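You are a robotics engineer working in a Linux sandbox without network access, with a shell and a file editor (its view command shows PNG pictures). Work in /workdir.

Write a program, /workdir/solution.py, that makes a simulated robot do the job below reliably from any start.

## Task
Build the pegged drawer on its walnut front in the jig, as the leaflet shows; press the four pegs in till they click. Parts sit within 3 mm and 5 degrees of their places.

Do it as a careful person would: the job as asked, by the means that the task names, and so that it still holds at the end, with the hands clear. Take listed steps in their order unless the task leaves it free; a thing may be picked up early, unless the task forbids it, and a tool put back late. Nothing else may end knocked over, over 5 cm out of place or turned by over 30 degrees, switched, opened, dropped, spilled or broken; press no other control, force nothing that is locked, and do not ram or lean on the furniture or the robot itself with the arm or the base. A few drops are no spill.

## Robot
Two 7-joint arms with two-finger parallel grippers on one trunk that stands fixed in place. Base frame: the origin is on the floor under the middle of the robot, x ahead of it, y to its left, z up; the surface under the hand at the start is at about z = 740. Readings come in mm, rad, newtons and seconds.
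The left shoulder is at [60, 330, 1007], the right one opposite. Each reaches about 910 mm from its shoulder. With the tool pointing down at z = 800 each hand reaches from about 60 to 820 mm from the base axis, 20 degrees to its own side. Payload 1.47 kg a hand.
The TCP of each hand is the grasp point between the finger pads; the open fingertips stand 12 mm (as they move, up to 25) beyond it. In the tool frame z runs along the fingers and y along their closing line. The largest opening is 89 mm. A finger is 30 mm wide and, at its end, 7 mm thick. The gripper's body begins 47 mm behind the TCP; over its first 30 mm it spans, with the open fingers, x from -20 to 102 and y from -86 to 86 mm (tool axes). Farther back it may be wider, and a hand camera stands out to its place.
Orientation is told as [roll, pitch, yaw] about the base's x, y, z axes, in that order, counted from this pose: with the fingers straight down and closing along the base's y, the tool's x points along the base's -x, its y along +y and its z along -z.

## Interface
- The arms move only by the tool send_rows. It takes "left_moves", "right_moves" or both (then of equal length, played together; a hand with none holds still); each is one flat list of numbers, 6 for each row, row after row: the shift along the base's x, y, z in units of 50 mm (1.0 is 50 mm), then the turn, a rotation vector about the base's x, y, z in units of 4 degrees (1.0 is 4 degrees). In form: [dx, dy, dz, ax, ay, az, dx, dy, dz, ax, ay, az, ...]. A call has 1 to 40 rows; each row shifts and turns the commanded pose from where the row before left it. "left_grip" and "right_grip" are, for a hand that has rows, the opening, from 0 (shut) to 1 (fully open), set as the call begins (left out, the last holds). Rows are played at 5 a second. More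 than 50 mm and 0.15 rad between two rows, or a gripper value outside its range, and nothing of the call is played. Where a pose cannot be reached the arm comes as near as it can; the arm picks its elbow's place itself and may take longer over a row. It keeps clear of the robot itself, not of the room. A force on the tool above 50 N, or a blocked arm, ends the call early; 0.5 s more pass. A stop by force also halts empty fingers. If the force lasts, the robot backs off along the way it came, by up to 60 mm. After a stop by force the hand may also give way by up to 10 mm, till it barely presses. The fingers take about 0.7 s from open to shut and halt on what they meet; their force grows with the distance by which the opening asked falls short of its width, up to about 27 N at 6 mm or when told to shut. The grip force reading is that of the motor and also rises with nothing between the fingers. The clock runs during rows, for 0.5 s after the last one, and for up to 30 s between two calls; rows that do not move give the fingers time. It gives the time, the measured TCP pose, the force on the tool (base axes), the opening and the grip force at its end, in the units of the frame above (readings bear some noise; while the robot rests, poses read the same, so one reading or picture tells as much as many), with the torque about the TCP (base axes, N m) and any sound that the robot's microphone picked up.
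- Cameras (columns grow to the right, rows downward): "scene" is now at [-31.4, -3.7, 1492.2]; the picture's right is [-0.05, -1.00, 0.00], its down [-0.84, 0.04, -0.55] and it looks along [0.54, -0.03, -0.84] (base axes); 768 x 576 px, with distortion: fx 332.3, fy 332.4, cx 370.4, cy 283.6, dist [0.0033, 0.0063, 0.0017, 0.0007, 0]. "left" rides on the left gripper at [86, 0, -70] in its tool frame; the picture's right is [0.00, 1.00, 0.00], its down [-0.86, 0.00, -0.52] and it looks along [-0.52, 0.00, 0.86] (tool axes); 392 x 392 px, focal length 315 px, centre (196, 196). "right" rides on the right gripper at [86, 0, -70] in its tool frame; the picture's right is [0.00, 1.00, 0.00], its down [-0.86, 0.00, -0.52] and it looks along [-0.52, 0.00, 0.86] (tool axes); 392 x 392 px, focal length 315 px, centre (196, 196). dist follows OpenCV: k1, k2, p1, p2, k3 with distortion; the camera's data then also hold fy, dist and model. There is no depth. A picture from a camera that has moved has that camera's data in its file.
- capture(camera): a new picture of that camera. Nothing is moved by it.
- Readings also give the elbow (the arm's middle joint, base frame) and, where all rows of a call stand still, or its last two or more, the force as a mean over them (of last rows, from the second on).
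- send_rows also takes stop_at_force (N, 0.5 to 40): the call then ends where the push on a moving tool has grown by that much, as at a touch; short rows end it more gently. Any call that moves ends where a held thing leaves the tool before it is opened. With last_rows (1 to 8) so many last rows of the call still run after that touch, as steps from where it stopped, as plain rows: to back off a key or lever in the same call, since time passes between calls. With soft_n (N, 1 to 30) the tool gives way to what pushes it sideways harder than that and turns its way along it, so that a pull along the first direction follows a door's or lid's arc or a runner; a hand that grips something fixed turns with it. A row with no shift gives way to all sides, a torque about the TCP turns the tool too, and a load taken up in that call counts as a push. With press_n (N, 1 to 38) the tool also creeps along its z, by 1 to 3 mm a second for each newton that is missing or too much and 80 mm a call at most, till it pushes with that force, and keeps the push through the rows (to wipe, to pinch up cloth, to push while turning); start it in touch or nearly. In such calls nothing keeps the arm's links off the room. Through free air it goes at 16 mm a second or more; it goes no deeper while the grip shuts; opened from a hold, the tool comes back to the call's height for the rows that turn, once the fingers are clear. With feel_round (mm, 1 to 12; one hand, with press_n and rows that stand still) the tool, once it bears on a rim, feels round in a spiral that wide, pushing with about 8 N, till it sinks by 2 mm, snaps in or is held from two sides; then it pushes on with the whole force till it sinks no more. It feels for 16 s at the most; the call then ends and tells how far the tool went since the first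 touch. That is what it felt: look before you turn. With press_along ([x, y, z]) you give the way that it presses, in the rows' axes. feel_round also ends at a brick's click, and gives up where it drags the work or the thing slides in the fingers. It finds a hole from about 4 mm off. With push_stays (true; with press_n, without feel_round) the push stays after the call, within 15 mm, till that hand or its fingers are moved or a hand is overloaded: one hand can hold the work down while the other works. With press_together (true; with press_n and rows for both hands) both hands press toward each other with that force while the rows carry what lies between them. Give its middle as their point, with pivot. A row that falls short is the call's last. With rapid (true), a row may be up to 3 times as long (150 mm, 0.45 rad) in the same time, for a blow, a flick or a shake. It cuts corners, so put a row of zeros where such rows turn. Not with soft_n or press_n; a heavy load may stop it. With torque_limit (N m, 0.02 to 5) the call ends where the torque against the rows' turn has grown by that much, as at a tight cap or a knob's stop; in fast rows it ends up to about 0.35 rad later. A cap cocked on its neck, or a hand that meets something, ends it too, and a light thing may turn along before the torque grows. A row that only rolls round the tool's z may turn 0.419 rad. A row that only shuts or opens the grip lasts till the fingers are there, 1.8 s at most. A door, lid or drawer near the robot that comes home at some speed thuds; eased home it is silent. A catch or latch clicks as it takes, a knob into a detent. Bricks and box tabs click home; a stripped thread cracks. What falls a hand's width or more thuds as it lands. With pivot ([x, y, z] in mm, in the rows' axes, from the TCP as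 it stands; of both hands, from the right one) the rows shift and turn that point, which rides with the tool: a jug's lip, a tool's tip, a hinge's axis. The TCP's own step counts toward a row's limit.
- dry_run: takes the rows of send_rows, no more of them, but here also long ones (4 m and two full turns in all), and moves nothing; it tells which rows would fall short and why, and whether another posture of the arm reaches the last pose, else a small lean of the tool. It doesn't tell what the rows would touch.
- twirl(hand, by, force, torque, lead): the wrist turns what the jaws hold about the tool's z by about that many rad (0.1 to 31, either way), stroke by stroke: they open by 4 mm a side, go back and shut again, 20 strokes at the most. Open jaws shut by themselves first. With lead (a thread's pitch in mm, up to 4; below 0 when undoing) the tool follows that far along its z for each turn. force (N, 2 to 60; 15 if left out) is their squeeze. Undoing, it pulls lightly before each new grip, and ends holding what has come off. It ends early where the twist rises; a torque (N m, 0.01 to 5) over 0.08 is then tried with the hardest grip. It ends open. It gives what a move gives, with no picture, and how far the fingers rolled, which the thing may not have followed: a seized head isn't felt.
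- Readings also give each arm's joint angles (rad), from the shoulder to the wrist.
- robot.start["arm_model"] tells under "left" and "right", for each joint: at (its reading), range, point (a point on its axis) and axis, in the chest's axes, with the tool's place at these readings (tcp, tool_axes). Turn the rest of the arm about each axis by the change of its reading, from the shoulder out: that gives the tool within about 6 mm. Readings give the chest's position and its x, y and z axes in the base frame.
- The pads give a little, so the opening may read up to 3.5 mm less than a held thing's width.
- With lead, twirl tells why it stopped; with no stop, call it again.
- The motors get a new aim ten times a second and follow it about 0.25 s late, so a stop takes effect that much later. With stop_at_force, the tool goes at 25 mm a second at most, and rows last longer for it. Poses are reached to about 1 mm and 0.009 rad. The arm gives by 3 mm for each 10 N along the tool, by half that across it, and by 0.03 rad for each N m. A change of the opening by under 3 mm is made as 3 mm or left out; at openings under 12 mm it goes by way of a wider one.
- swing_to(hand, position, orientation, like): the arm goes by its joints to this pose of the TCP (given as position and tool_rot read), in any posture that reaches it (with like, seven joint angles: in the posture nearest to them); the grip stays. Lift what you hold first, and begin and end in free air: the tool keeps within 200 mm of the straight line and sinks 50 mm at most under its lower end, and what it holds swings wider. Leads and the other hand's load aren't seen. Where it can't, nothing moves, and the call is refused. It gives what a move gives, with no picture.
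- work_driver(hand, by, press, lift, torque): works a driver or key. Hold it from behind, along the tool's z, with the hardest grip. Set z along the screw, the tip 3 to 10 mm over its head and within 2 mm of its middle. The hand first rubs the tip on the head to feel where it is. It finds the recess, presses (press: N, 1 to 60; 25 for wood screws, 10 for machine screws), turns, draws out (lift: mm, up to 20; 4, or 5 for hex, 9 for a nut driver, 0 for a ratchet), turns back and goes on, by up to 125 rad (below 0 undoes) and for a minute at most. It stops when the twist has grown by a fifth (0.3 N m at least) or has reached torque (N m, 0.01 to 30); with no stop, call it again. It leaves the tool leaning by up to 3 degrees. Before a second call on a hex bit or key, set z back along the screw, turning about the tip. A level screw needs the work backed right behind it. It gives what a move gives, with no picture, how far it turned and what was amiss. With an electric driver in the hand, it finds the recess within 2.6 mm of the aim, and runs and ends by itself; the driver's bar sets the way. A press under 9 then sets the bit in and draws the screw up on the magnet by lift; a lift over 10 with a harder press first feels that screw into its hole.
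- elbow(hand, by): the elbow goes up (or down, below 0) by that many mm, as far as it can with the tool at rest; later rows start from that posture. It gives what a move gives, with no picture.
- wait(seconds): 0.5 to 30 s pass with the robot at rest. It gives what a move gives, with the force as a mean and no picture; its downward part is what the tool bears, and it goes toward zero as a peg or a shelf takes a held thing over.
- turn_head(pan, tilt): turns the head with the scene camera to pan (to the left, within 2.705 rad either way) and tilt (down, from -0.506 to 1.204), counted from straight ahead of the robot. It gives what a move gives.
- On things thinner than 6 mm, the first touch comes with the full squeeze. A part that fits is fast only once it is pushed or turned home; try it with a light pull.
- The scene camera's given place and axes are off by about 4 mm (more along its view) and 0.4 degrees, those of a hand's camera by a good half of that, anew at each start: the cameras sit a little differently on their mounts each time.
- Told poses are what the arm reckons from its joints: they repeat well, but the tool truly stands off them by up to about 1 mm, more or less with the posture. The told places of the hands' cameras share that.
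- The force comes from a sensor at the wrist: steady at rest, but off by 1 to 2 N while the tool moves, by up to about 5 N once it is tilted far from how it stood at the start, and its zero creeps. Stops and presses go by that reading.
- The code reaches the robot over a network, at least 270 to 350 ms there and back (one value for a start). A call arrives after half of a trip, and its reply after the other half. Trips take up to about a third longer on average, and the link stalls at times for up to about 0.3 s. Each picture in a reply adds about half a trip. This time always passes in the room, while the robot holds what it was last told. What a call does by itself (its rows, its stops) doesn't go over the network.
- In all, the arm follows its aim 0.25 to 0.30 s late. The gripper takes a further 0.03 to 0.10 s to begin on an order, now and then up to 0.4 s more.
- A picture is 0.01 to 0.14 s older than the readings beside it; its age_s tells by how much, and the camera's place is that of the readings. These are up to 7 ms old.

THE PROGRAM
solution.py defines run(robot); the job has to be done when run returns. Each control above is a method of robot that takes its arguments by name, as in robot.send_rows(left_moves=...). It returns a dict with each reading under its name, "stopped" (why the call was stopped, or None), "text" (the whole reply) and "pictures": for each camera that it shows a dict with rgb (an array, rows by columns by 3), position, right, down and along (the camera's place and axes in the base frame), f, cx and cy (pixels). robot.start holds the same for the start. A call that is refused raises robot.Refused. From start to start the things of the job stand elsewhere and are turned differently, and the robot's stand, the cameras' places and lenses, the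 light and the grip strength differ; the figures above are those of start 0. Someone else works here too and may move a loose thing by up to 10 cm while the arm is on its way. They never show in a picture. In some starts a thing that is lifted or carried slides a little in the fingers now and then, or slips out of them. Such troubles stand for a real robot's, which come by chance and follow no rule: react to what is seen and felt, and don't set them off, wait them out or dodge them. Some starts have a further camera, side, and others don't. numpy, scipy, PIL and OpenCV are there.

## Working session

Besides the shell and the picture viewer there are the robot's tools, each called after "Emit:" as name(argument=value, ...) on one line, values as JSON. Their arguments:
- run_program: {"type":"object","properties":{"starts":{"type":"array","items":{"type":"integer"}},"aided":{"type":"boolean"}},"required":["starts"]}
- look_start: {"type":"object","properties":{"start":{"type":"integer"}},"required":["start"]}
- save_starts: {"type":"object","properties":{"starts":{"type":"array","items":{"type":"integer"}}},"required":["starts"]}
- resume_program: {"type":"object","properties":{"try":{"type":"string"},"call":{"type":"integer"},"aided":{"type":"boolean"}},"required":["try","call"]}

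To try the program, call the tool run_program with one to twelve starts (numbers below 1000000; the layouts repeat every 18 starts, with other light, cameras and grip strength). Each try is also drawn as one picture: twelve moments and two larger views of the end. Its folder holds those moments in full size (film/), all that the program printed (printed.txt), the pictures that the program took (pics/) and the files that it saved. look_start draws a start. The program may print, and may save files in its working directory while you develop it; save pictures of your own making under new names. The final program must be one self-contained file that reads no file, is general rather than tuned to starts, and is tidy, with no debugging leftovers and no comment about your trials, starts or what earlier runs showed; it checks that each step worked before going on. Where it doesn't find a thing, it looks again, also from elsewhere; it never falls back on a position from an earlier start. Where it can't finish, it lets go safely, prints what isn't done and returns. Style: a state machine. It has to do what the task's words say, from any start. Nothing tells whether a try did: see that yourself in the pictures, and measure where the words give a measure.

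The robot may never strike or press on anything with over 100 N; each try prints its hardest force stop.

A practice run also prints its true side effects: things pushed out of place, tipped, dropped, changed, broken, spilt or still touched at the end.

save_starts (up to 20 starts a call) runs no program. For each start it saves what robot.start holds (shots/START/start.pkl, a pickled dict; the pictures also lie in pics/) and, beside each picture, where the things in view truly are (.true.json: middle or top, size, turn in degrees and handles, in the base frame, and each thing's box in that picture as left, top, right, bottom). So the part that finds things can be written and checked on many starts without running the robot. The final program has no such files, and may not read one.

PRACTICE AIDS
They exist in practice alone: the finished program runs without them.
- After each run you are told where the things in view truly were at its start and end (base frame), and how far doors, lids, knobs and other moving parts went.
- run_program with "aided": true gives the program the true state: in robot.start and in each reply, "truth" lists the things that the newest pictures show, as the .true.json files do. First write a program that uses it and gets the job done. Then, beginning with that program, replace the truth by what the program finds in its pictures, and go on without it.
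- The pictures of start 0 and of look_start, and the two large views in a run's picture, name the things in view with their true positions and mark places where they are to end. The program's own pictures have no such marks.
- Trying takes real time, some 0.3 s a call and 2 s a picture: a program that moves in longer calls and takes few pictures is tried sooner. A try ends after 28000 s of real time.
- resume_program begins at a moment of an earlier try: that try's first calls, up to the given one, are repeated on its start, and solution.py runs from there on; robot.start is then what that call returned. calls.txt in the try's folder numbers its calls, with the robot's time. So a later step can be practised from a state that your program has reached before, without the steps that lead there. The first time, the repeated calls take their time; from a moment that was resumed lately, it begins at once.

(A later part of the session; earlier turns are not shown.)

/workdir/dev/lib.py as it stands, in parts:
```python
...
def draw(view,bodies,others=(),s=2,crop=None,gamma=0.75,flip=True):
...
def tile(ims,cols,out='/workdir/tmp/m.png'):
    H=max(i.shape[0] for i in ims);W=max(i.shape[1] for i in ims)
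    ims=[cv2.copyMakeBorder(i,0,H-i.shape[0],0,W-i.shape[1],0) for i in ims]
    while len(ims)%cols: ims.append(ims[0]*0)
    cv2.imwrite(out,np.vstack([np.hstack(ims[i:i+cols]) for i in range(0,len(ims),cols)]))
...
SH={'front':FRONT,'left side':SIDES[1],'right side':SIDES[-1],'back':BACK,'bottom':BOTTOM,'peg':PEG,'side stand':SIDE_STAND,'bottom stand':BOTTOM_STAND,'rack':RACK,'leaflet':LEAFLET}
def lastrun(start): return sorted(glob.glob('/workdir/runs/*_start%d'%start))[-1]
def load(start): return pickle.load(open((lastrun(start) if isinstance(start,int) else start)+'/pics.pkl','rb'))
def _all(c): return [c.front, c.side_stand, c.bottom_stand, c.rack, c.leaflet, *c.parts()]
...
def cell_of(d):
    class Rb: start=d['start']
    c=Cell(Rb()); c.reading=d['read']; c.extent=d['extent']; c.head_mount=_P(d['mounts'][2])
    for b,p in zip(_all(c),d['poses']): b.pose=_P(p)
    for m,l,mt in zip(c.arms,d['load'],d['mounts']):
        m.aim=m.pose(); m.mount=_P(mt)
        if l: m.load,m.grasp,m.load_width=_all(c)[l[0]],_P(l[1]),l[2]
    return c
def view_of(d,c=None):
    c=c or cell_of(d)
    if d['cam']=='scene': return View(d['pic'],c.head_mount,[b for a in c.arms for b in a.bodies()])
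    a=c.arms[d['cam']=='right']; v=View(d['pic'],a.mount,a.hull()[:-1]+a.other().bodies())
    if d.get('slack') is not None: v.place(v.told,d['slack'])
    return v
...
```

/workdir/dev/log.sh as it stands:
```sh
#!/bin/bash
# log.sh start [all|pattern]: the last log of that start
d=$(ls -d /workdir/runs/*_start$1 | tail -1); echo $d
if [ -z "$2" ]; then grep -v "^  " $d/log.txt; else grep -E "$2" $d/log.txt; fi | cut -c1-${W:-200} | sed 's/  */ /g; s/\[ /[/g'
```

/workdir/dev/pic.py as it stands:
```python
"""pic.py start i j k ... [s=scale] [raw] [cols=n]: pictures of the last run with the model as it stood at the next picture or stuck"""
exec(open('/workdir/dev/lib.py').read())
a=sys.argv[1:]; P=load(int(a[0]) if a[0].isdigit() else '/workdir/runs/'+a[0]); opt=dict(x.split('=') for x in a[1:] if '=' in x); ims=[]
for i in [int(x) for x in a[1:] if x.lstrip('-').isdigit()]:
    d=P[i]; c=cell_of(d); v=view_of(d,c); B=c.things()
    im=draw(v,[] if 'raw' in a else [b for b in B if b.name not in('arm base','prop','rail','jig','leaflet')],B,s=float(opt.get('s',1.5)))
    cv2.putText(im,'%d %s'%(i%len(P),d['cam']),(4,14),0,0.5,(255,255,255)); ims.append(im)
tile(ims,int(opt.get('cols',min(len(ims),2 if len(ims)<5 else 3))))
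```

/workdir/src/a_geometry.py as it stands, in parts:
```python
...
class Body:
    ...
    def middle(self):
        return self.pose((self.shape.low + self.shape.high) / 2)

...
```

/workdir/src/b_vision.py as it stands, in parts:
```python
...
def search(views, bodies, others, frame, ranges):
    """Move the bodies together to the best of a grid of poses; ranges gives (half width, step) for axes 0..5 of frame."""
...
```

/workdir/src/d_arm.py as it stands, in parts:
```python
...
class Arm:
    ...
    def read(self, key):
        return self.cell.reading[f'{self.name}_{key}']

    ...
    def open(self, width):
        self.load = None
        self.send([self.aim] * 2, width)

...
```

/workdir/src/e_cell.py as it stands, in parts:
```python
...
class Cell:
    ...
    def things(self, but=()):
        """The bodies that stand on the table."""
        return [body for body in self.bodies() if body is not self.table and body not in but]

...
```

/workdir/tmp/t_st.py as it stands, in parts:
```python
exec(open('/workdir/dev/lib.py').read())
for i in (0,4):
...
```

```bash
cd /workdir; W=210 dev/log.sh 5 "." | sed -n '/plan right side/,$p' | cut -c1-200 | head -60
```

```text
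plan right side left 5.18 [-2.09 0. 147.84 179.32 -0. 15.69]
 send r t=131.9 p=[447.7 -341.9 903.5] tilt=[44.9 -0.1] yaw=-0.3 F=[0.5, 0.6, 0.1] w=88.8 q=[-0.3 0. -0.1 2.3 0.7 1.3 2.3] 
 send l t=133.8 p=[453.1 195.4 1070.8] tilt=[-7.5 -13.2] yaw=20.1 F=[0.1, 0.1, 0.2] w=88.8 q=[0.3 -0.4 0. 2.2 0.1 1.1 -2.5] 
 swing l t=138.2 p=[501.7 145.1 1070.5] tilt=[0.1 -10.1] yaw=179.5 F=[-0.1, 0.1, 0.1] w=88.8 q=[0.3 -0.1 0.1 1.9 -0.1 1.2 0.4] 
 send l t=140.3 p=[501.9 144.2 947.6] tilt=[-0.2 -9.8] yaw=179.9 F=[0.2, 0.1, 0.3] w=35.3 q=[0.3 -0.1 0.1 2.2 -0.1 0.8 0.5] 
 pic 12 left t=140
refit right side [514.99 143.33 745.85 -0.1 0.01 0.11] 0.83 227
coloured right side 0.76 58
 send l t=142.0 p=[503.5 142.6 946.8] tilt=[-0.2 -9.8] yaw=-179.6 F=[0.2, 0.1, -0.2] w=35.3 q=[0.3 -0. 0.1 2.2 -0.1 0.8 0.5] 
 send l t=145.4 p=[513.4 143.5 893.1] tilt=[-0.2 -9.8] yaw=-179.6 F=[-0.1, 0.1, 0.2] w=35.3 q=[0.3 0.1 0.1 2.2 -0.1 0.7 0.5] 
 send l t=147.2 p=[513.6 143.8 893.5] tilt=[0.1 -9.9] yaw=-179.7 F=[0.1, 1.3, 0.2] w=14.9 q=[0.3 0.1 0.1 2.2 -0.1 0.7 0.5] 
 send l t=150.3 p=[513.5 143. 947.8] tilt=[-0.2 -9.9] yaw=-179.6 F=[0.0, -0.1, -1.1] w=14.9 q=[0.3 -0. 0.1 2.2 -0.1 0.8 0.5] 
 send l t=153.0 p=[506.5 64.2 949.5] tilt=[-0.1 -9.9] yaw=-179.7 F=[-0.1, -0.2, 0.2] w=0.0 q=[0.4 0.1 0.2 2. -0.1 0.9 0.7] stopped in row 9 (left hand): the held thing left the tool; the commanded pos
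TROUBLE the right side slipped out of the fingers
 send l t=158.2 p=[506.6 64.6 1070.4] tilt=[-0.2 -9.9] yaw=-179.6 F=[0.3, -0.1, -0.3] w=0.0 q=[0.4 0. 0.2 1.8 -0.1 1.2 0.6] 
 swing l t=161.9 p=[150.8 709.4 1107.2] tilt=[-0.1 0. ] yaw=-100.2 F=[0.3, 0.1, 0.2] w=0.0 q=[-1.3 -0.3 -0. 1.9 -0. 1.5 0.1] 
 send r t=167.6 p=[447.7 -342.5 1070.8] tilt=[30. -0.4] yaw=24.3 F=[0.4, 0.6, 0.1] w=88.8 q=[-0.2 -0.2 -0.1 2. 0.5 1.5 2.3] 
 swing r t=171.2 p=[149.9 -710. 1107.2] tilt=[0.2 0.2] yaw=100.0 F=[0.3, 0.3, 0.1] w=88.8 q=[-1.3 -0.3 -0. 1.9 -0. 1.5 0.1] 
 pic 13 scene t=171
spot right side [441.16 -484.43 740. 0. 0. 172. ] 0.86
 swing r t=181.2 p=[411. -537.2 1070.2] tilt=[25.9 -15. ] yaw=-119.8 F=[0.5, 0.5, -0.2] w=88.8 q=[-0.8 -0.2 -0.1 2. 0.5 1.5 -1.9] 
 send r t=183.8 p=[410.2 -537.3 916.2] tilt=[26. -14.9] yaw=-119.9 F=[0.7, 0.8, 0.1] w=88.8 q=[-0.7 -0. -0.1 2.3 0.6 1.1 -2.1] 
 pic 14 right t=184
spot right side [426.16 -554.43 740. 0. 0. 172. ] 0.84
 send r t=189.0 p=[395.1 -608. 916.9] tilt=[25.9 -15.1] yaw=-120.0 F=[0.6, 0.8, -0.1] w=88.8 q=[-0.8 0.1 -0.1 2.1 0.5 1.2 -2.2] 
 pic 15 right t=189
spot right side [426.16 -549.43 740. 0. 0. 172. ] 0.87
refit right side [415.82 -634.87 746.37 9.85 122.46 122.49] 0.44 438
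refit right side [415.84 -635.25 745.1 9.76 122.48 122.53] 0.53 447
refit right side [441.82 -464.78 747.5 89.8 -7.02 -7.02] 0.43 323
refit right side [440.07 -475.23 747.56 89.8 -7.02 -7.02] 0.44 342
refit right side [442.82 -457.88 747.5 -9.58 -122.63 122.63] 0.43 252
refit right side [440.03 -475.34 747.55 -9.57 -122.64 122.63] 0.52 260
refit right side [415.06 -634.42 747.53 -89.8 7.01 -7.01] 0.57 254
refit right side [415.05 -634.35 747.59 -89.8 7.01 -7.01] 0.57 259
lies [38, 4, 27, 36]
 send r t=194.5 p=[395.5 -602.7 916.6] tilt=[25.9 -15. ] yaw=-120.0 F=[0.6, 0.7, -0.1] w=88.8 q=[-0.8 0.1 -0.1 2.1 0.5 1.2 -2.2] 
 pic 16 right t=194
spot right side [426.16 -549.43 740. 0. 0. 172. ] 0.87
refit right side [416.19 -634.72 746.5 9.7 122.54 122.56] 0.41 444
refit right side [416.01 -635.1 745.27 9.7 122.51 122.55] 0.45 449
refit right side [441.88 -464.34 747.54 89.79 -7.05 -7.05] 0.44 341
refit right side [440.11 -475.08 747.57 89.79 -7.04 -7.04] 0.45 339
refit right side [442.85 -457.47 747.54 -9.61 -122.61 122.62] 0.48 261
refit right side [440.07 -475.2 747.56 -9.6 -122.61 122.62] 0.54 260
refit right side [415.11 -634.21 747.52 -89.8 7.03 -7.03] 0.59 254
refit right side [415.1 -634.12 747.55 -89.8 7.03 -7.04] 0.60 252
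lies [10, 6, 29, 38]
plan right side right 14.72 [0. -17.78 85.73 -90.73 90.72 52.39]
 swing l t=201.9 p=[488.5 -138.1 1069.6] tilt=[-30.1 0.1] yaw=-65.1 F=[-0.1, -0.2, -0.1] w=0.0 q=[0.7 0.3 0. 1.6 0.5 1. 2.5] 
 send l t=205.7 p=[488.7 -136.1 844.3] tilt=[-44.8 0. ] yaw=-40.2 F=[-0.2, -0.1, -0.2] w=88.8 q=[0.5 0.5 0.2 1.9 1.2 0.5 2.1] 
 send r t=208.3 p=[394.8 -603.2 1070.1] tilt=[25.8 -15. ] yaw=-120.0 F=[0.7, 0.5, -0.3] w=88.8 q=[-0.8 -0. -0.2 1.8 0.5 1.6 -2. ] 
 swing r t=213.5 p=[432.8 -522.1 1069.7] tilt=[-29.3 4.8] yaw=81.1 F=[0.3, 0.1, 0.0] w=88.8 q=[-0.3 -0.3 0.1 2.1 -0.5 1.3 1.6] 
 send r t=216.9 p=[432.6 -522.4 813. ] tilt=[-29.8 4.6] yaw=80.9 F=[0.2, 0.1, 0.1] w=84.2 q=[-0.3 0.1 0. 2.4 -0.9 0.7 2.2] 
 pic 17 right t=217
refit right side [415.56 -634.05 747.72 -89.82 7.06 -7.07] 0.63 375
coloured right side 0.84 115
 send r t=218.6 p=[433.4 -522.3 813.4] tilt=[-29.7 4.6] yaw=80.9 F=[0.2, 0.1, 0.0] w=84.2 q=[-0.3 0.1 0. 2.4 -0.9 0.7 2.2] 
 send r t=222.1 p=[428.9 -550. 765.8] tilt=[-29.7 4.6] yaw=80.8 F=[0.2, 0.2, 0.1] w=84.2 q=[-0.4 0.3 -0. 2.4 -1. 0.6 2.3] 
 send r t=223.9 p=[429.3 -549.8 766.5] tilt=[-29.9 4.4] yaw=81.0 F=[-1.2, 0.3, 3.6] w=57.8 q=[-0.4 0.3 -0. 2.4 -1. 0.6 2.3] 
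```

```bash
cd /workdir && W=210 dev/log.sh 6 "." | awk '/^plan peg/{n++} n>=3' | cut -c1-190 | sed 's/q=\[[^]]*\]//' | head -64
```

```text
plan peg left 4.50 [0. 0. 50.96 180. -0. 0. ]
 swing r t=588.8 p=[523. -154.6 1069.8] tilt=[25.7 15. ] yaw=-180.0 F=[0.2, -0.5, 0.8] w=88.9  
 send r t=590.6 p=[523.2 -153.7 1037.4] tilt=[39.3 22.5] yaw=179.9 F=[0.5, -0.4, 0.4] w=88.9  
 send l t=593.4 p=[330.5 329.1 1070.7] tilt=[-0.1 -0.1] yaw=40.1 F=[0.3, 0.5, -0.5] w=88.9  
 swing l t=597.2 p=[331.5 311.8 1070.1] tilt=[0.1 -0.1] yaw=-179.8 F=[0.3, 0.4, -0.3] w=88.9  
 send l t=600.5 p=[331.2 312.6 824.8] tilt=[0.1 0. ] yaw=-179.9 F=[0.3, 0.6, -0.4] w=25.9  
 pic 67 left t=600
refit peg [331.65 312.06 743.99 -0.1 -0.01 0.14] 0.60 48
coloured peg 0.95 31
 send l t=602.0 p=[331.2 312.6 825.1] tilt=[0.1 0. ] yaw=-179.9 F=[0.3, 0.4, -0.6] w=25.9  
 send l t=604.3 p=[331.4 312.3 794.5] tilt=[0.1 0. ] yaw=-179.9 F=[0.1, 0.4, -0.3] w=25.9  
 send l t=605.9 p=[331.5 312.3 794.6] tilt=[-0.4 -0. ] yaw=-179.9 F=[0.2, 0.5, -0.3] w=13.0  
 send l t=608.4 p=[331.6 312.4 834.5] tilt=[-0.4 -0. ] yaw=-179.9 F=[0.1, 0.5, -0.6] w=13.0  
 send l t=618.7 p=[443.1 -57.8 1003.3] tilt=[-0.3 -0.1] yaw=179.9 F=[0.2, 0.4, -0.4] w=13.0  
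 pic 68 left t=619
 pic 69 right t=619
measure peg [440.21 -57.82 946.7 -0.22 10.19 -0.12] 0.61 112 in hand moved [-3.15 0.25 -5.98 0.06 10.31 -0. ]
 send l t=623.9 p=[435.5 -57.5 993.2] tilt=[-0.1 -10.9] yaw=179.9 F=[0.1, 0.3, -0.5] w=13.0  
 pic 70 left t=624
 pic 71 right t=624
measure peg [444.34 -57.21 935.27 -0.01 -3.22 -0.1 ] 0.57 114 in hand moved [1.08 0.1 -1.8 -0.01 -2.64 0. ]
 send l t=627.6 p=[438.3 -57.9 993.5] tilt=[-0.2 -7.8] yaw=179.9 F=[0.0, 0.7, -0.4] w=13.0  
 send l t=628.8 p=[438.4 -57.9 986.6] tilt=[-0.2 -7.7] yaw=179.9 F=[0.3, 0.5, -0.4] w=13.0  
 pic 72 left t=629
 pic 73 right t=629
measure peg [443.65 -57.48 927.79 -0.19 -0.34 -0.11] 0.61 111 in hand moved [-0.33 0.25 -0.47 -0.07 -0.34 0. ]
enter peg [0.03 0.16 -4.73] [0.3, 0.5, -0.4]
 send l t=632.4 p=[438.4 -58.1 982.2] tilt=[-0.4 -8. ] yaw=179.9 F=[0.1, 0.7, -0.6] w=13.0  stopped in row 3 (left hand): the force on the tool changed by as 
 send l t=633.9 p=[438.5 -58. 982.3] tilt=[-0.3 -8. ] yaw=179.9 F=[0.1, 0.7, -0.6] w=25.6  
 send l t=635.8 p=[434.2 -57.7 1012. ] tilt=[0.1 -7.6] yaw=179.8 F=[0.1, 0.7, -0.5] w=25.6  
 send l t=637.5 p=[443.3 -57. 1001.9] tilt=[0.1 0.3] yaw=179.8 F=[0.3, 0.3, -0.3] w=0.0  
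 send l t=640.5 p=[443.5 -57.9 972.3] tilt=[0.1 0.3] yaw=179.8 F=[0.2, 0.6, -0.4] w=0.0  stopped in row 11 (left hand): the force on the tool changed by as mu
 send l t=642.4 p=[444.2 -57. 970.9] tilt=[-0.1 0.1] yaw=179.8 F=[1.4, 1.1, 7.8] w=0.0  
press 8 [0.82 0.8 -1.4 ] [1.2 0.5 8.2] [0.13 -0.08 0. ] 6.38 None
 send l t=644.2 p=[444.1 -56.9 970.6] tilt=[-0.3 -0.1] yaw=179.9 F=[2.4, 1.0, 12.2] w=0.0  
press 13 [0.8 0.82 -1.7 ] [2.2 0.4 12.6] [0.1 -0.05 0. ] 6.08 None
 send l t=646.1 p=[445.1 -58. 969.9] tilt=[-0.5 -0.2] yaw=179.9 F=[2.4, 1.4, 17.8] w=0.0  
press 18 [1.82 -0.38 -2.4 ] [2.2 0.8 18.2] [0.13 -0.1 0. ] 5.38 None
 send l t=647.9 p=[445.2 -57.9 969.6] tilt=[-0.8 -0.5] yaw=179.9 F=[3.0, 1.8, 23.1] w=0.0  
press 23 [2.07 -0.4 -2.7 ] [2.8 1.2 23.5] [0.14 -0.14 0. ] 5.08 None
 send l t=649.8 p=[445.4 -56.9 969.2] tilt=[-1.1 -0.6] yaw=179.9 F=[4.0, 0.2, 28.4] w=0.0  
press 28 [2.3 0.47 -3.09] [3.8 -0.4 28.8] [0.14 -0.12 0. ] 4.68 None
 send l t=651.6 p=[445.4 -57. 969. ] tilt=[-1.2 -0.7] yaw=179.9 F=[4.3, 1.1, 32.5] w=0.0  
press 33 [2.35 0.32 -3.29] [4.1 0.5 32.9] [0.13 -0.11 0. ] 4.49 None
 send l t=653.4 p=[446. -57.4 968.5] tilt=[-1.3 -0.9] yaw=-180.0 F=[4.9, 2.0, 37.9] w=0.0  
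press 38 [3.02 -0.1 -3.79] [4.7 1.4 38.3] [0.14 -0.14 0. ] 3.99 None
 send l t=655.3 p=[445.9 -56.7 968.6] tilt=[-1.2 -0.8] yaw=180.0 F=[5.6, 0.0, 29.5] w=0.0  
press 30 [2.9 0.62 -3.69] [5.4 -0.6 29.9] [0.13 -0.11 0. ] 4.09 None
 send l t=657.1 p=[446. -57.4 968.6] tilt=[-0.7 -0.5] yaw=180.0 F=[4.2, 1.0, 21.1] w=0.0  
press 22 [2.87 0.15 -3.7 ] [4. 0.4 21.5] [0.15 -0.11 0. ] 4.08 None
 send l t=659.0 p=[444.2 -57.2 969. ] tilt=[-0.4 -0.2] yaw=179.9 F=[3.2, 1.0, 14.2] w=0.0  
press 14 [0.92 0.47 -3.3 ] [3. 0.4 14.6] [0.09 -0.1 0. ] 4.48 None
 send l t=660.8 p=[444. -57.1 969.2] tilt=[-0.1 0.1] yaw=179.9 F=[1.6, 1.7, 12.9] w=0.0  
press 6 [0.6 0.72 -3.1 ] [1.4 1.1 13.3] [0.04 -0.05 0. ] 4.68 None
 send l t=662.6 p=[443.7 -57.5 969.6] tilt=[0.1 0.3] yaw=179.8 F=[1.1, 0.3, 1.9] w=0.0  
press 2 [0.22 0.4 -2.7 ] [0.9 -0.3 2.3] [0.09 -0.07 0. ] 5.08 None
 send l t=664.5 p=[443. -57.8 998.3] tilt=[0.1 0.3] yaw=179.8 F=[0.1, 0.5, -0.6] w=0.0  
pushed peg False 2.08
TROUBLE the peg does not click home
 send l t=666.0 p=[443.9 -57.8 1001.5] tilt=[0.1 -0.2] yaw=179.8 F=[0.1, 0.3, -0.6] w=0.0  
 send l t=669.5 p=[444. -57.4 970.8] tilt=[0.2 -0.2] yaw=179.8 F=[0.6, 0.0, 0.2] w=0.0  stopped in row 13 (left hand): the force on the tool changed by as muc
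 send l t=671.3 p=[443.9 -57.3 970.1] tilt=[-0.2 -0.5] yaw=179.8 F=[1.6, 0.3, 8.0] w=0.0  
press 8 [0.05 -0.08 -0.7 ] [1. 0.3 7.8] [0.08 -0.15 0. ] 5.58 None
 send l t=673.2 p=[444.9 -57.4 969.7] tilt=[-0.4 -0.6] yaw=179.8 F=[2.0, 0.3, 11.2] w=0.0  
```

```bash
cd /workdir && python3 dev/pic.py 6 68 69 70 71 72 73 s=1.3 cols=3
```

```text
(no output)
```

View /workdir/tmp/m.png

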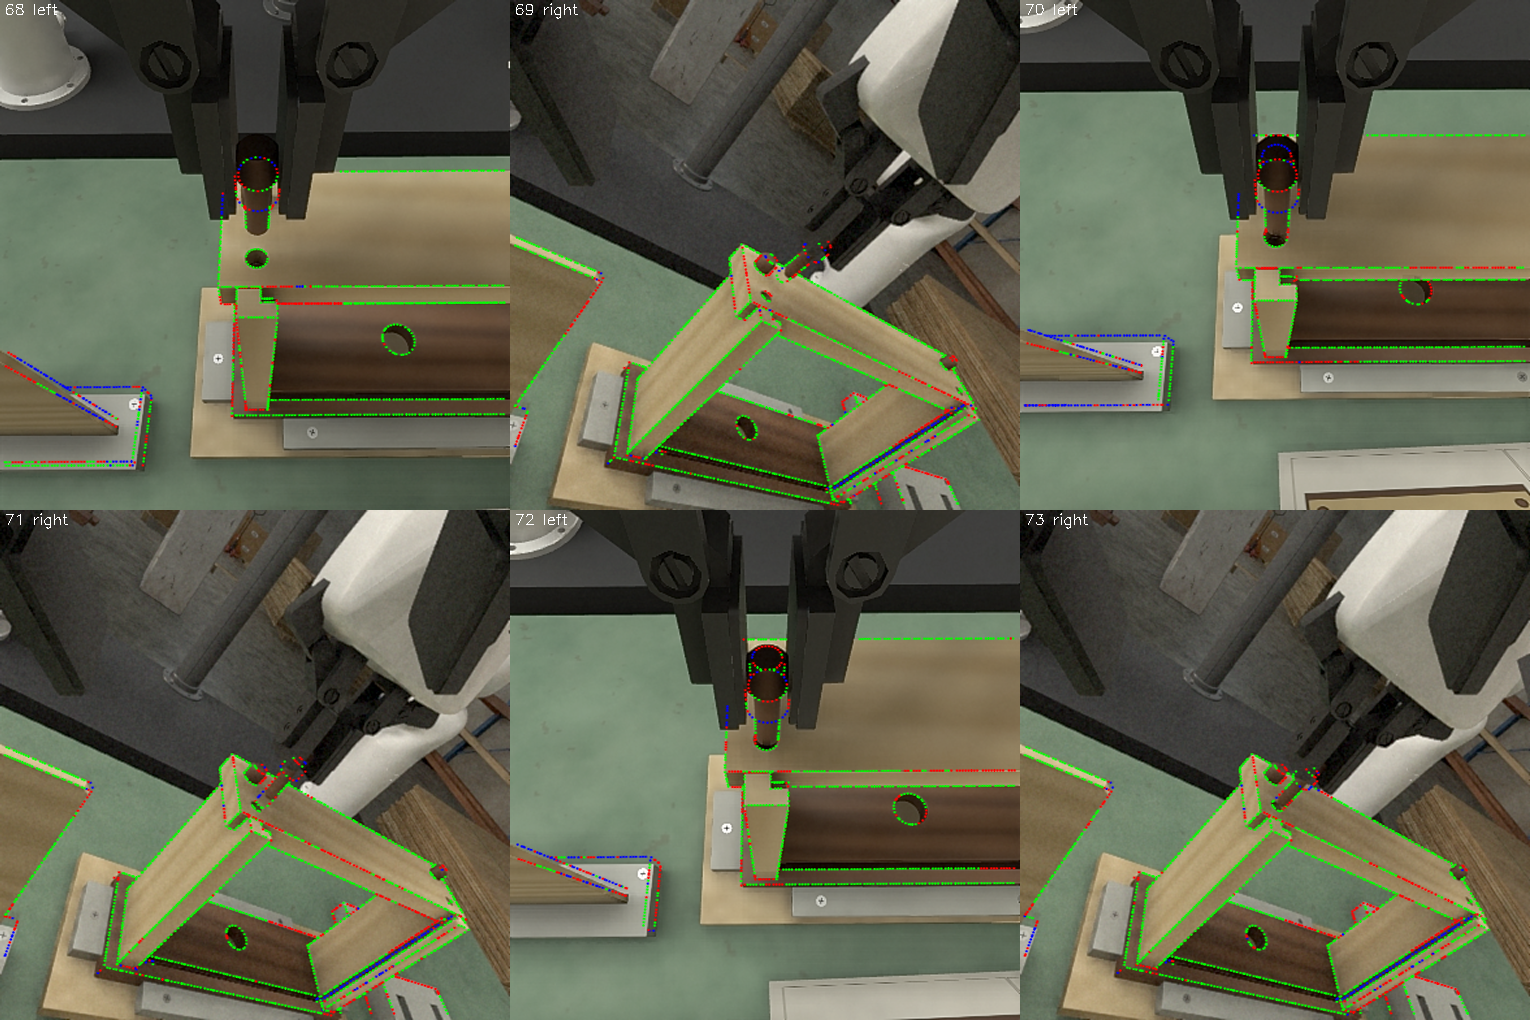

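```bash
cd /workdir && cat > dev/crop.py <<'E'
"""crop.py start body i j k ... [s=4] [h=190] [cols=]: close-ups about a part (index in _all, or 'load'), raw above and with the model below"""
exec(open('/workdir/dev/lib.py').read())
a=sys.argv[1:]; P=load(int(a[0]) if a[0].isdigit() else '/workdir/runs/'+a[0]); opt=dict(x.split('=') for x in a[2:] if '=' in x); top=[]; low=[]
for i in [int(x) for x in a[2:] if x.lstrip('-').isdigit()]:
    d=P[i]; c=cell_of(d); v=view_of(d,c); B=c.things()
    b=[m.load for m in c.arms if m.load][0] if a[1]=='load' else _all(c)[int(a[1])]
    kw=dict(s=float(opt.get('s',4)),crop=(b.middle(),int(opt.get('h',150))),gamma=float(opt.get('g',0.55)))
    top.append(draw(v,[],B,**kw)); low.append(draw(v,[b],B,**kw))
    cv2.putText(top[-1],'%d %s'%(i%len(P),d['cam']),(4,14),0,0.5,(255,255,255))
tile(top+low,len(top))
E
python3 dev/crop.py 6 load 68 69 70 71 72 73 h=130 s=3
```

```text
(no output)
```

View /workdir/tmp/m.png

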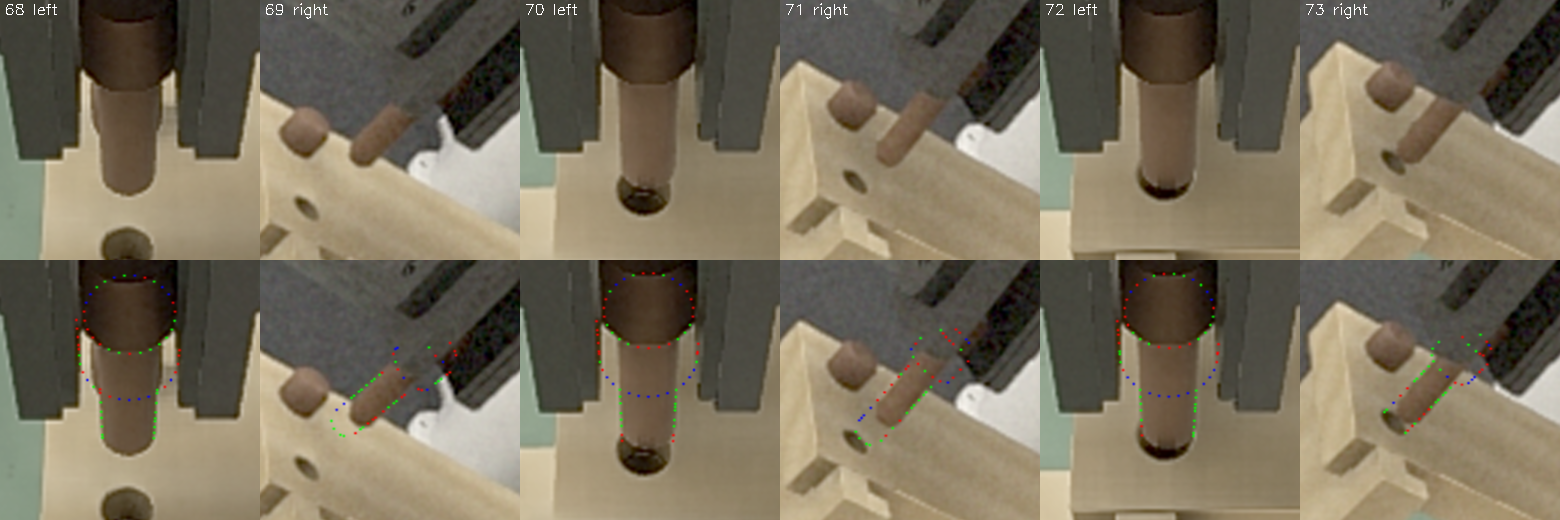

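```bash
cd /workdir && f(){ W=210 dev/log.sh $1 "." | awk -v k="$2" -v m=$3 '$0~k{n++} n>=m' | cut -c1-170 | sed 's/q=\[[^]]*\]//' | head -$4; }; echo == 9; f 9 "^plan peg" 4 70 | grep -v "^plan" | tail -52; echo == 14; W=170 dev/log.sh 14 "measure peg|TROUBLE|spot peg|refit peg|enter" | tail -32
```

```text
== 9
 send r t=704.7 p=[290.4 32.1 765.3] tilt=[0.2 -0.2] yaw=104.9 F=[0.3, -0.7, 0.4] w=38.4  stopped in row 16 (right hand): the force on the
 send r t=706.2 p=[290.4 32. 765.3] tilt=[0.2 -0.2] yaw=104.9 F=[0.2, -0.8, 0.0] w=52.1  
 send r t=708.1 p=[290.1 32.2 796. ] tilt=[0.2 -0.2] yaw=104.9 F=[0.2, -0.7, -0.3] w=52.1  
 send r t=711.6 p=[290. 32.2 1070.1] tilt=[0.2 -0.2] yaw=104.9 F=[0.4, -0.4, -0.2] w=52.1  
 swing r t=715.3 p=[149.2 -710.6 1107.4] tilt=[-0. 0.1] yaw=99.9 F=[0.5, -0.4, 0.1] w=52.1  
 swing l t=719.8 p=[378.9 279.6 1070.5] tilt=[0.1 0. ] yaw=20.1 F=[-0.2, -0.8, -0.3] w=88.7  
 send l t=722.6 p=[379.2 279.9 880.1] tilt=[0.1 0.1] yaw=20.2 F=[-0.3, -0.6, -0.2] w=88.7  
 pic 82 left t=723
refit rack [379.03 280.18 740.04 0. -0.01 0.04] 0.98 438
coloured peg 0.00 30
coloured peg 0.00 24
coloured peg 0.00 23
coloured peg 0.00 22
 send l t=727.1 p=[379.3 280.1 1069.5] tilt=[0.1 0. ] yaw=20.2 F=[-0.1, -0.6, -0.2] w=88.7  
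 swing l t=733.7 p=[257.3 2.1 1070.3] tilt=[13.1 -7.6] yaw=-120.2 F=[-0.4, -0.5, 0.2] w=88.7  
 send l t=736.7 p=[257.9 2. 841.9] tilt=[13. -7.4] yaw=-119.7 F=[-0.4, -0.6, 0.2] w=88.7  
 pic 83 left t=737
spot peg [292.61 34.64 740. 0. 0. 15. ] 0.89
refit peg [271.69 28.66 743.76 -11.17 83.46 12.4 ] 0.94 65
refit peg [271.67 28.63 743.72 -11.18 83.46 12.42] 0.94 66
refit peg [308.96 34.35 743.77 118.82 3.34 -131.96] 0.47 74
refit peg [308.93 34.57 743.73 118.52 3.93 -131.63] 0.46 72
lies [19, -2]
 swing r t=743.1 p=[535.8 38.5 1070. ] tilt=[25.9 15. ] yaw=180.0 F=[-0.6, -1.6, -1.7] w=52.1  
 send r t=745.0 p=[536.4 38.2 1012. ] tilt=[38.9 22.6] yaw=179.9 F=[-1.1, -2.0, -2.4] w=88.7  
 send l t=748.1 p=[257.8 1.6 1069.8] tilt=[12.9 -7.4] yaw=-119.7 F=[-0.2, -0.7, -0.4] w=88.7  
 swing l t=754.2 p=[320.8 41.6 1070. ] tilt=[-8. 28.9] yaw=15.2 F=[0.2, -0.3, 0.2] w=88.7  
makes way right
 send r t=757.4 p=[537.1 37.5 1070.9] tilt=[26. 15.] yaw=179.9 F=[-0.4, -1.3, -1.5] w=88.7  
 swing r t=761.2 p=[150.7 -710. 1106.9] tilt=[0.1 0.1] yaw=100.1 F=[-0.2, -0.6, 0.1] w=88.7  
stuck left [320.41 41.93 796.09 19.95 -148.85 5.34]
TROUBLE the left hand has no clear way
 swing l t=765.6 p=[378.8 279.2 1070.1] tilt=[0.1 0.2] yaw=19.9 F=[-0.3, -0.4, -0.2] w=88.7  
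 send l t=768.7 p=[379.1 279.8 880.6] tilt=[-0.3 0. ] yaw=19.9 F=[0.0, -0.4, 0.0] w=88.7  
 pic 84 left t=769
refit rack [378.95 280.15 740.05 0. -0.01 0.02] 0.99 424
coloured peg 0.00 30
coloured peg 0.00 24
coloured peg 0.00 23
coloured peg 0.00 22
 send l t=773.8 p=[379.7 280.6 1069.8] tilt=[-0.3 0. ] yaw=19.9 F=[0.0, -0.7, -0.3] w=88.7  
 swing l t=780.4 p=[256. 3. 1070.1] tilt=[12.8 -7.4] yaw=-120.1 F=[0.0, -0.3, -0.1] w=88.7  
 send l t=783.4 p=[257.3 3.9 841.7] tilt=[13.2 -7.7] yaw=-120.0 F=[0.0, -0.6, -0.1] w=88.7  
 pic 85 left t=783
spot peg [292.61 33.63 740. 0. 0. 15. ] 0.93
refit peg [271.87 28.37 743.79 -11.19 83.47 12.43] 0.97 73
refit peg [271.88 28.35 743.79 -11.21 83.47 12.45] 0.97 72
refit peg [308.4 38.04 743.82 113.1 13.91 -125.61] 0.64 64
refit peg [309.04 34.63 743.83 117.58 5.79 -130.58] 0.46 72
lies [23, -3]
 swing r t=790.4 p=[536.4 37. 1069.7] tilt=[25.8 15.1] yaw=-179.8 F=[-0.6, -1.4, -1.7] w=88.7  
 send r t=793.3 p=[535.6 39.8 1012. ] tilt=[39. 22.2] yaw=179.8 F=[-0.7, -1.5, -2.0] w=88.7  
== 14
refit peg [480.23 62.77 743.98 0.11 -0.08 -0.06] 0.61 51
measure peg [578.36 -307.46 944.01 0.09 23.39 -0.31] 0.39 51 in hand moved [-14.44 -0.14 -7.81 0.03 23.62 0. ]
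TROUBLE cannot see how the peg sits in the fingers
measure peg [594.32 -306.73 953.21 -0.45 2.75 -0.35] 0.64 125 in hand moved [9.99 0.67 13.58 0.03 -20.64 -0. ]
measure peg [594.97 -307.54 935.93 -0.07 -2.33 -0.51] 0.70 122 in hand moved [0.49 -0.14 -0.33 -0.11 -1.99 -0. ]
measure peg [593.8 -307.25 927.83 -0.27 -0.71 -0.51] 0.67 113 in hand moved [0.22 -0.03 -0.13 -0.21 -0.49 -0. ]
enter peg [0.39 -0.58 -3.74] [-0.4, 0.3, 0.2]
spot peg [473.45 170.21 740. 0. 0. 165. ] 0.77
spot peg [470.95 172.71 740. 0. 0. -15. ] 0.86
refit peg [451.41 178.9 743.79 14.18 83.14 -15.75] 0.89 65
refit peg [451.4 178.89 743.78 14.19 83.13 -15.76] 0.89 65
refit peg [487.98 169.69 743.8 -115.9 8.95 128.72] 0.38 68
refit peg [487.95 169.75 743.8 -115.97 8.83 128.79] 0.37 68
TROUBLE neither hand can take the peg as it lies
spot peg [468.45 171.39 740. 0. 0. -15. ] 0.85
refit peg [451.37 178.61 743.79 14.18 83.14 -15.75] 0.83 65
refit peg [451.37 178.62 743.78 14.18 83.14 -15.74] 0.83 65
refit peg [487.74 167.27 743.81 -112.38 15.11 124.81] 0.66 64
refit peg [486.96 166.75 743.82 -110.98 17.42 123.25] 0.59 61
TROUBLE neither hand can take the peg as it lies
spot peg [468.45 173.62 740. 0. 0. -15. ] 0.85
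refit peg [451.44 178.82 743.76 14.11 83.15 -15.67] 0.89 62
refit peg [451.46 178.81 743.72 14.12 83.15 -15.68] 0.89 62
refit peg [488.5 170.08 743.79 -116.16 8.47 129. ] 0.36 67
refit peg [487.79 167.11 743.9 -111.74 16.19 124.09] 0.72 64
TROUBLE neither hand can take the peg as it lies
spot peg [470.95 171.31 740. 0. 0. 165. ] 0.84
refit peg [487.56 166.8 743.79 -108.42 21.41 120.42] 0.54 63
refit peg [487.58 166.81 743.79 -108.43 21.4 120.42] 0.54 63
refit peg [451.31 178.86 743.77 14.14 83.14 -15.7 ] 0.86 64
refit peg [451.31 178.84 743.74 14.14 83.14 -15.71] 0.86 64
TROUBLE neither hand can take the peg as it lies
```

```bash
cd /workdir && echo == 11; W=170 dev/log.sh 11 "pic |TROUBLE|spot peg|refit peg|coloured|lies" | awk '/spot peg/{n++} n>=1' | head -22; echo == 13;  W=190 dev/log.sh 13 "pic |TROUBLE|back|second" | head -110 | awk '/spot back/{n++} n>=1' | head -44
```

```text
== 11
spot peg [326.02 195.95 740. 0. 0. 165. ] 0.74
 pic 78 left t=655
spot peg [328.52 193.45 740. 0. 0. -15. ] 0.87
refit peg [308.51 202.45 743.81 4.26 83.92 -4.73] 0.45 38
refit peg [305.85 206.19 743.69 10.95 83.49 -12.16] 0.51 35
refit peg [345.73 198.77 743.78 -118.63 3.71 131.76] 0.43 42
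refit peg [345.66 198.73 743.76 -118.71 3.56 131.84] 0.49 43
lies [1, 1]
 pic 79 left t=657
spot peg [326.02 193.45 740. 0. 0. -15. ] 0.89
refit peg [308.04 203.37 743.8 8.51 83.69 -9.45] 0.50 50
refit peg [308.27 203.52 743.81 8.5 83.69 -9.44] 0.56 48
refit peg [345.59 197.9 743.8 -118.03 4.91 131.08] 0.50 52
refit peg [345.42 197.87 743.79 -117.84 5.28 130.88] 0.54 52
lies [4, 3]
 pic 80 right t=674
refit peg [309.68 203.05 743.81 -1.79 83.99 1.99] 0.00 0
TROUBLE the peg is not where it was
 pic 81 left t=690
coloured peg 0.00 31
coloured peg 0.00 26
coloured peg 0.00 23
== 13
spot back [297.74 -70.17 740. 0. 0. 20. ] 0.98
 pic 32 right t=305
spot back [292.74 -70.17 740. 0. 0. 20. ] 0.99
refit back [292.65 -71.31 754.73 0.01 -0.01 19.74] 1.00 322
refit back [292.65 -71.31 754.57 0.03 -0.02 19.73] 1.00 321
refit back [292.66 -71.29 754.67 0.01 0.01 -160.27] 0.87 317
refit back [292.66 -71.29 754.47 0.03 0.03 -160.27] 0.87 320
refit back [292.7 -71.32 739.74 -177.33 -30.83 -0.02] 0.70 410
refit back [292.7 -71.32 739.58 -177.32 -30.82 -0.03] 0.70 410
refit back [292.64 -71.31 739.72 -30.86 177.33 0.02] 0.67 412
refit back [292.77 -71.45 739.55 -30.87 177.33 0.04] 0.68 410
plan back left 4.18 [0.01 0.01 7.63 127.26 -127.26 -0. ]
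 pic 33 left t=338
refit back [297.9 -66.76 754.36 0.07 -0.01 19.42] 0.55 348
coloured back 0.75 65
 pic 34 left t=370
 pic 35 right t=370
measure back [425.73 76.44 969.49 4.34 -0.19 0.71] 0.40 728 in hand moved [-0.19 27.19 -1.06 2.43 0.02 0.7 ]
TROUBLE cannot see how the back sits in the fingers
 pic 36 left t=381
 pic 37 right t=381
measure back [424.81 87.25 973.03 2.13 0.01 0.53] 0.47 774 in hand moved [-0.07 10.8 2.12 -2.21 0.21 -0.19]
 pic 38 left t=393
 pic 39 right t=393
measure back [425.45 51.91 944.77 2.2 0.14 -0.1 ] 0.54 801 in hand moved [0.24 1.43 -0.29 -0.04 0.17 -0.64]
 pic 40 left t=398
 pic 41 right t=398
measure back [424.83 50. 936.37 1.76 0. 0.07] 0.60 803 in hand moved [0.42 0.01 -0.31 -0.16 0.03 -0.06]
enter back [-0.39 1.23 -3.58] [-0.1, 0.3, -0.6]
 pic 42 left t=402
 pic 43 right t=402
measure back [424.67 49.94 934.51 0.84 0.12 0.22] 0.61 758 in hand moved [-0.34 -0.1 0.04 0.4 0.12 -0.03]
second end [-2.66 -0.76 -0.45] [-1.86 1.13 -3.64] [-0.5, 0.2, 1.6]
 pic 44 left t=407
 pic 45 right t=407
measure back [425.52 52.36 934.06 1.2 -0.09 0.25] 0.59 710 in hand moved [-0.19 0.34 0.46 0.53 0.08 0.04]
second end [-1.67 1.68 -0.21] [-0.72 3.51 -4.76] [0.1, -0.1, 2.3]
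 pic 46 left t=411
 pic 47 right t=411
measure back [425.13 51.37 934.57 0.95 0.03 0.34] 0.61 692 in hand moved [-0.18 -0.31 0.24 0.38 0.01 0.09]
second end [-2.61 0.88 -0.18] [-0.91 2.44 -3.76] [-0.1, 0.2, 1.0]
 pic 48 left t=415
 pic 49 right t=415
measure back [425.52 51.04 934.6 0.88 0.14 0.02] 0.60 774 in hand moved [0.19 -0.19 -0.18 0.21 0.05 -0.15]
```

```bash
cd /workdir && python3 dev/pic.py 13 32 33 34 35 42 43 s=1.3 cols=3
```

```text
(no output)
```

View /workdir/tmp/m.png

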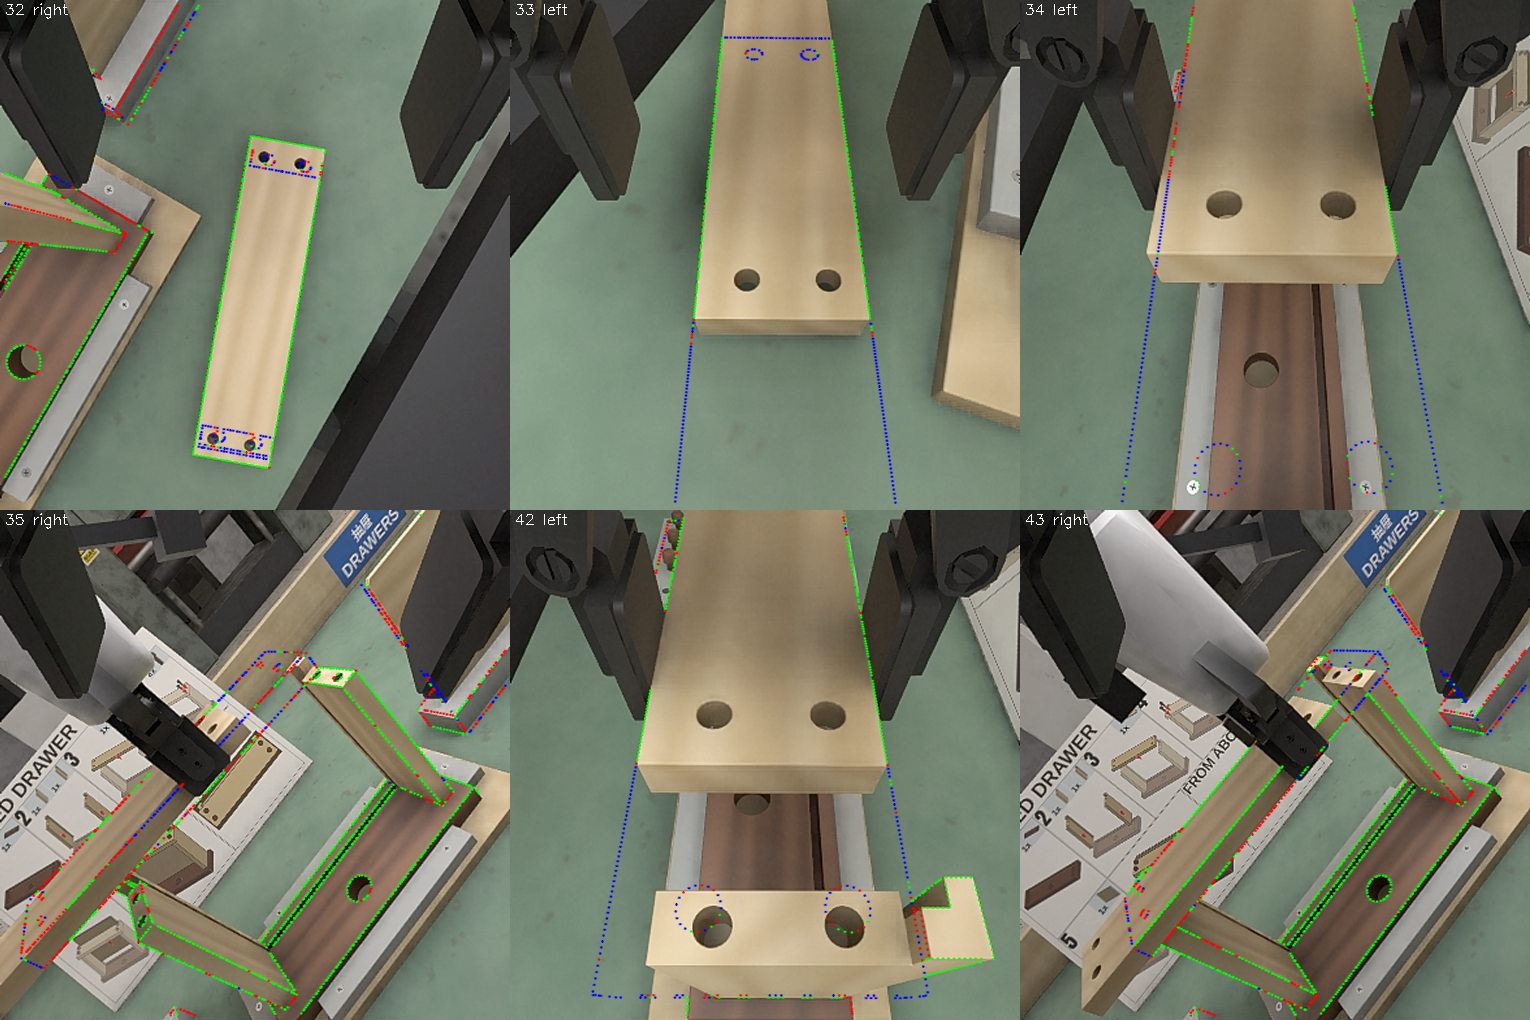

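```bash
cd /workdir && python3 - <<'E'
import glob,re,collections,numpy as np
np.set_printoptions(precision=2,linewidth=200)
D=collections.defaultdict(list)
for f in sorted(glob.glob('runs/032_*/log.txt')):
    s=f.split('start')[1].split('/')[0]
    L=[l.strip() for l in open(f)]
    for i,l in enumerate(L):
        m=re.match(r'(coloured|measure|sits|refit) (.*?) (\[.*?\] )?([\d.]+) (\S+)',l)
        if not m: continue
        k=m.group(1); n=m.group(2).replace('left ','').replace('right ','')
        if k=='refit' and not L[i+1].startswith('coloured'): continue
        v=float(m.group(4))
        if k=='coloured' and v<0.1: continue
        D[k,n].append((v,s))
for k,v in sorted(D.items()):
    v.sort(); print(k,len(v),'low:',' '.join('%.2f(%s)'%x for x in v[:9]),'| median %.2f'%v[len(v)//2][0])
E
```

```text
('coloured', 'back') 31 low: 0.75(13) 0.92(9) 0.92(9) 0.94(0) 0.94(0) 0.94(2) 0.94(2) 0.94(6) 0.94(6) | median 0.95
('coloured', 'bottom') 24 low: 0.77(1) 0.81(7) 0.84(0) 0.84(8) 0.87(4) 0.87(4) 0.88(2) 0.88(4) 0.90(7) | median 0.92
('coloured', 'peg') 172 low: 0.58(2) 0.58(2) 0.58(2) 0.58(2) 0.68(14) 0.68(14) 0.77(8) 0.77(8) 0.78(14) | median 0.95
('coloured', 'side') 93 low: 0.59(1) 0.75(14) 0.76(4) 0.76(5) 0.77(11) 0.77(6) 0.78(11) 0.78(2) 0.78(6) | median 0.86
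('measure', 'back') 107 low: 0.40(13) 0.47(13) 0.54(13) 0.54(13) 0.56(13) 0.57(13) 0.59(13) 0.59(13) 0.59(13) | median 0.67
('measure', 'bottom') 30 low: 0.51(8) 0.62(4) 0.72(7) 0.75(0) 0.75(0) 0.75(4) 0.75(8) 0.76(0) 0.76(7) | median 0.86
('measure', 'peg') 110 low: 0.39(14) 0.43(9) 0.49(11) 0.51(11) 0.52(8) 0.53(9) 0.54(9) 0.57(6) 0.59(0) | median 0.73
('measure', 'side') 66 low: 0.75(1) 0.77(14) 0.79(11) 0.79(11) 0.79(13) 0.79(4) 0.83(0) 0.83(1) 0.83(1) | median 0.89
('refit', 'back') 11 low: 0.55(13) 0.97(1) 0.99(0) 0.99(11) 1.00(14) 1.00(2) 1.00(4) 1.00(6) 1.00(7) | median 1.00
('refit', 'bottom') 12 low: 0.86(2) 0.88(4) 0.89(0) 0.91(8) 0.93(7) 0.94(1) 0.94(1) 0.95(4) 0.96(2) | median 0.94
('refit', 'peg') 38 low: 0.54(0) 0.55(1) 0.55(1) 0.55(8) 0.55(9) 0.56(1) 0.56(7) 0.56(9) 0.57(11) | median 0.65
('refit', 'rack') 50 low: 0.87(6) 0.88(4) 0.90(6) 0.91(1) 0.91(4) 0.93(0) 0.93(1) 0.93(4) 0.93(6) | median 0.97
('refit', 'side') 49 low: 0.46(5) 0.58(5) 0.63(5) 0.74(4) 0.75(4) 0.78(4) 0.79(1) 0.79(9) 0.83(4) | median 0.89
('sits', 'back') 10 low: 0.86(1) 0.86(9) 0.87(0) 0.87(7) 0.89(4) 0.90(11) 0.92(6) 0.93(8) 0.95(14) | median 0.90
('sits', 'bottom') 6 low: 0.91(7) 0.92(0) 0.93(1) 0.93(4) 0.93(8) 0.98(2) | median 0.93
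('sits', 'peg') 35 low: 0.59(4) 0.64(0) 0.66(8) 0.70(0) 0.70(11) 0.73(11) 0.74(1) 0.74(8) 0.75(4) | median 0.79
('sits', 'side') 22 low: 0.84(1) 0.86(4) 0.87(11) 0.88(0) 0.89(2) 0.89(7) 0.89(9) 0.90(9) 0.91(0) | median 0.92
```

```bash
cd /workdir && grep -H "in hand moved" runs/032_*/log.txt | python3 -c "
import sys,re,numpy as np
for l in sys.stdin:
    v=np.array(re.search(r'moved \[(.*)\]',l).group(1).split(),float)
    if abs(v[:3]).max()>2.2 or abs(v[3:]).max()>2.6: print(l.split('/')[1][4:],re.sub(r'\[.*?\] ','',l.split(':')[1],1).strip())
"
```

```text
start0 measure left side 0.89 695 in hand moved [ 0.39 -0.1   2.27 -0.01  0.13 -0.17]
start0 measure bottom 0.77 418 in hand moved [-0.05 -0.66 -2.58 -0.01 -0.05 -0.06]
start1 measure peg 0.66 129 in hand moved [ 1.62 -0.06 -1.71  0.29 -4.42  0.01]
start11 measure peg 0.49 123 in hand moved [-1.87  0.9  -6.85  0.4   6.38 -0.01]
start13 measure left side 0.88 701 in hand moved [ 0.37 -0.1   2.88 -0.04  0.65 -0.04]
start13 measure back 0.40 728 in hand moved [-0.19 27.19 -1.06  2.43  0.02  0.7 ]
start13 measure back 0.47 774 in hand moved [-0.07 10.8   2.12 -2.21  0.21 -0.19]
start13 measure back 0.56 769 in hand moved [-0.12  6.39 -0.17  0.06 -0.08  0.  ]
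start13 measure back 0.61 696 in hand moved [-0.1  17.86 -0.27  0.06 -0.11  0.06]
start14 measure peg 0.39 51 in hand moved [-14.44  -0.14  -7.81   0.03  23.62   0.  ]
start14 measure peg 0.64 125 in hand moved [  9.99   0.67  13.58   0.03 -20.64  -0.  ]
start2 measure back 0.95 597 in hand moved [ 0.51  2.61  1.33 -0.13 -0.08 -0.01]
start2 measure bottom 0.92 431 in hand moved [ 0.32 -2.98  0.98  0.02  0.06  0.13]
start4 measure back 0.80 612 in hand moved [ 0.39 -2.54 -6.99  0.5   0.14  0.09]
start4 measure peg 0.66 119 in hand moved [ 0.31  0.22 -1.26 -0.03 -3.89 -0.01]
start4 measure peg 0.85 134 in hand moved [ 0.3   0.74 -0.67  3.2  -0.22 -0.01]
start6 measure right side 0.92 519 in hand moved [ 0.54  0.87 -4.01  0.03 -0.45  0.1 ]
start6 measure left side 0.89 690 in hand moved [-2.56  0.77 -0.03  0.43  0.64  0.17]
start6 measure back 0.76 664 in hand moved [ 0.28  1.48 -2.84 -0.39 -0.17  0.12]
start6 measure peg 0.61 112 in hand moved [-3.15  0.25 -5.98  0.06 10.31 -0.  ]
start6 measure peg 0.57 114 in hand moved [ 1.08  0.1  -1.8  -0.01 -2.64  0.  ]
start7 measure bottom 0.78 391 in hand moved [ 0.11 -2.56  1.16 -0.07 -0.16  0.05]
start7 measure bottom 0.76 401 in hand moved [ 0.01  0.17 -2.75 -0.01  0.04  0.25]
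start8 measure peg 0.74 102 in hand moved [ 0.06 -2.24 -3.66 -0.66  0.19  0.  ]
start8 measure bottom 0.75 446 in hand moved [-0.09  0.52  2.48  0.2  -0.09  0.18]
start9 measure back 0.61 570 in hand moved [ 0.15  2.46  0.68 -0.01 -0.27  0.09]
start9 measure peg 0.43 109 in hand moved [-2.37  0.39 -7.43 -0.3   7.18  0.03]
start9 measure peg 0.68 108 in hand moved [ 0.42 -0.04  6.9  -0.18 -6.1  -0.04]
start9 measure peg 0.53 131 in hand moved [ 2.21  0.23 -3.72 -0.03 -8.58 -0.01]<string>:5: DeprecationWarning: 'count' is passed as positional argument
```

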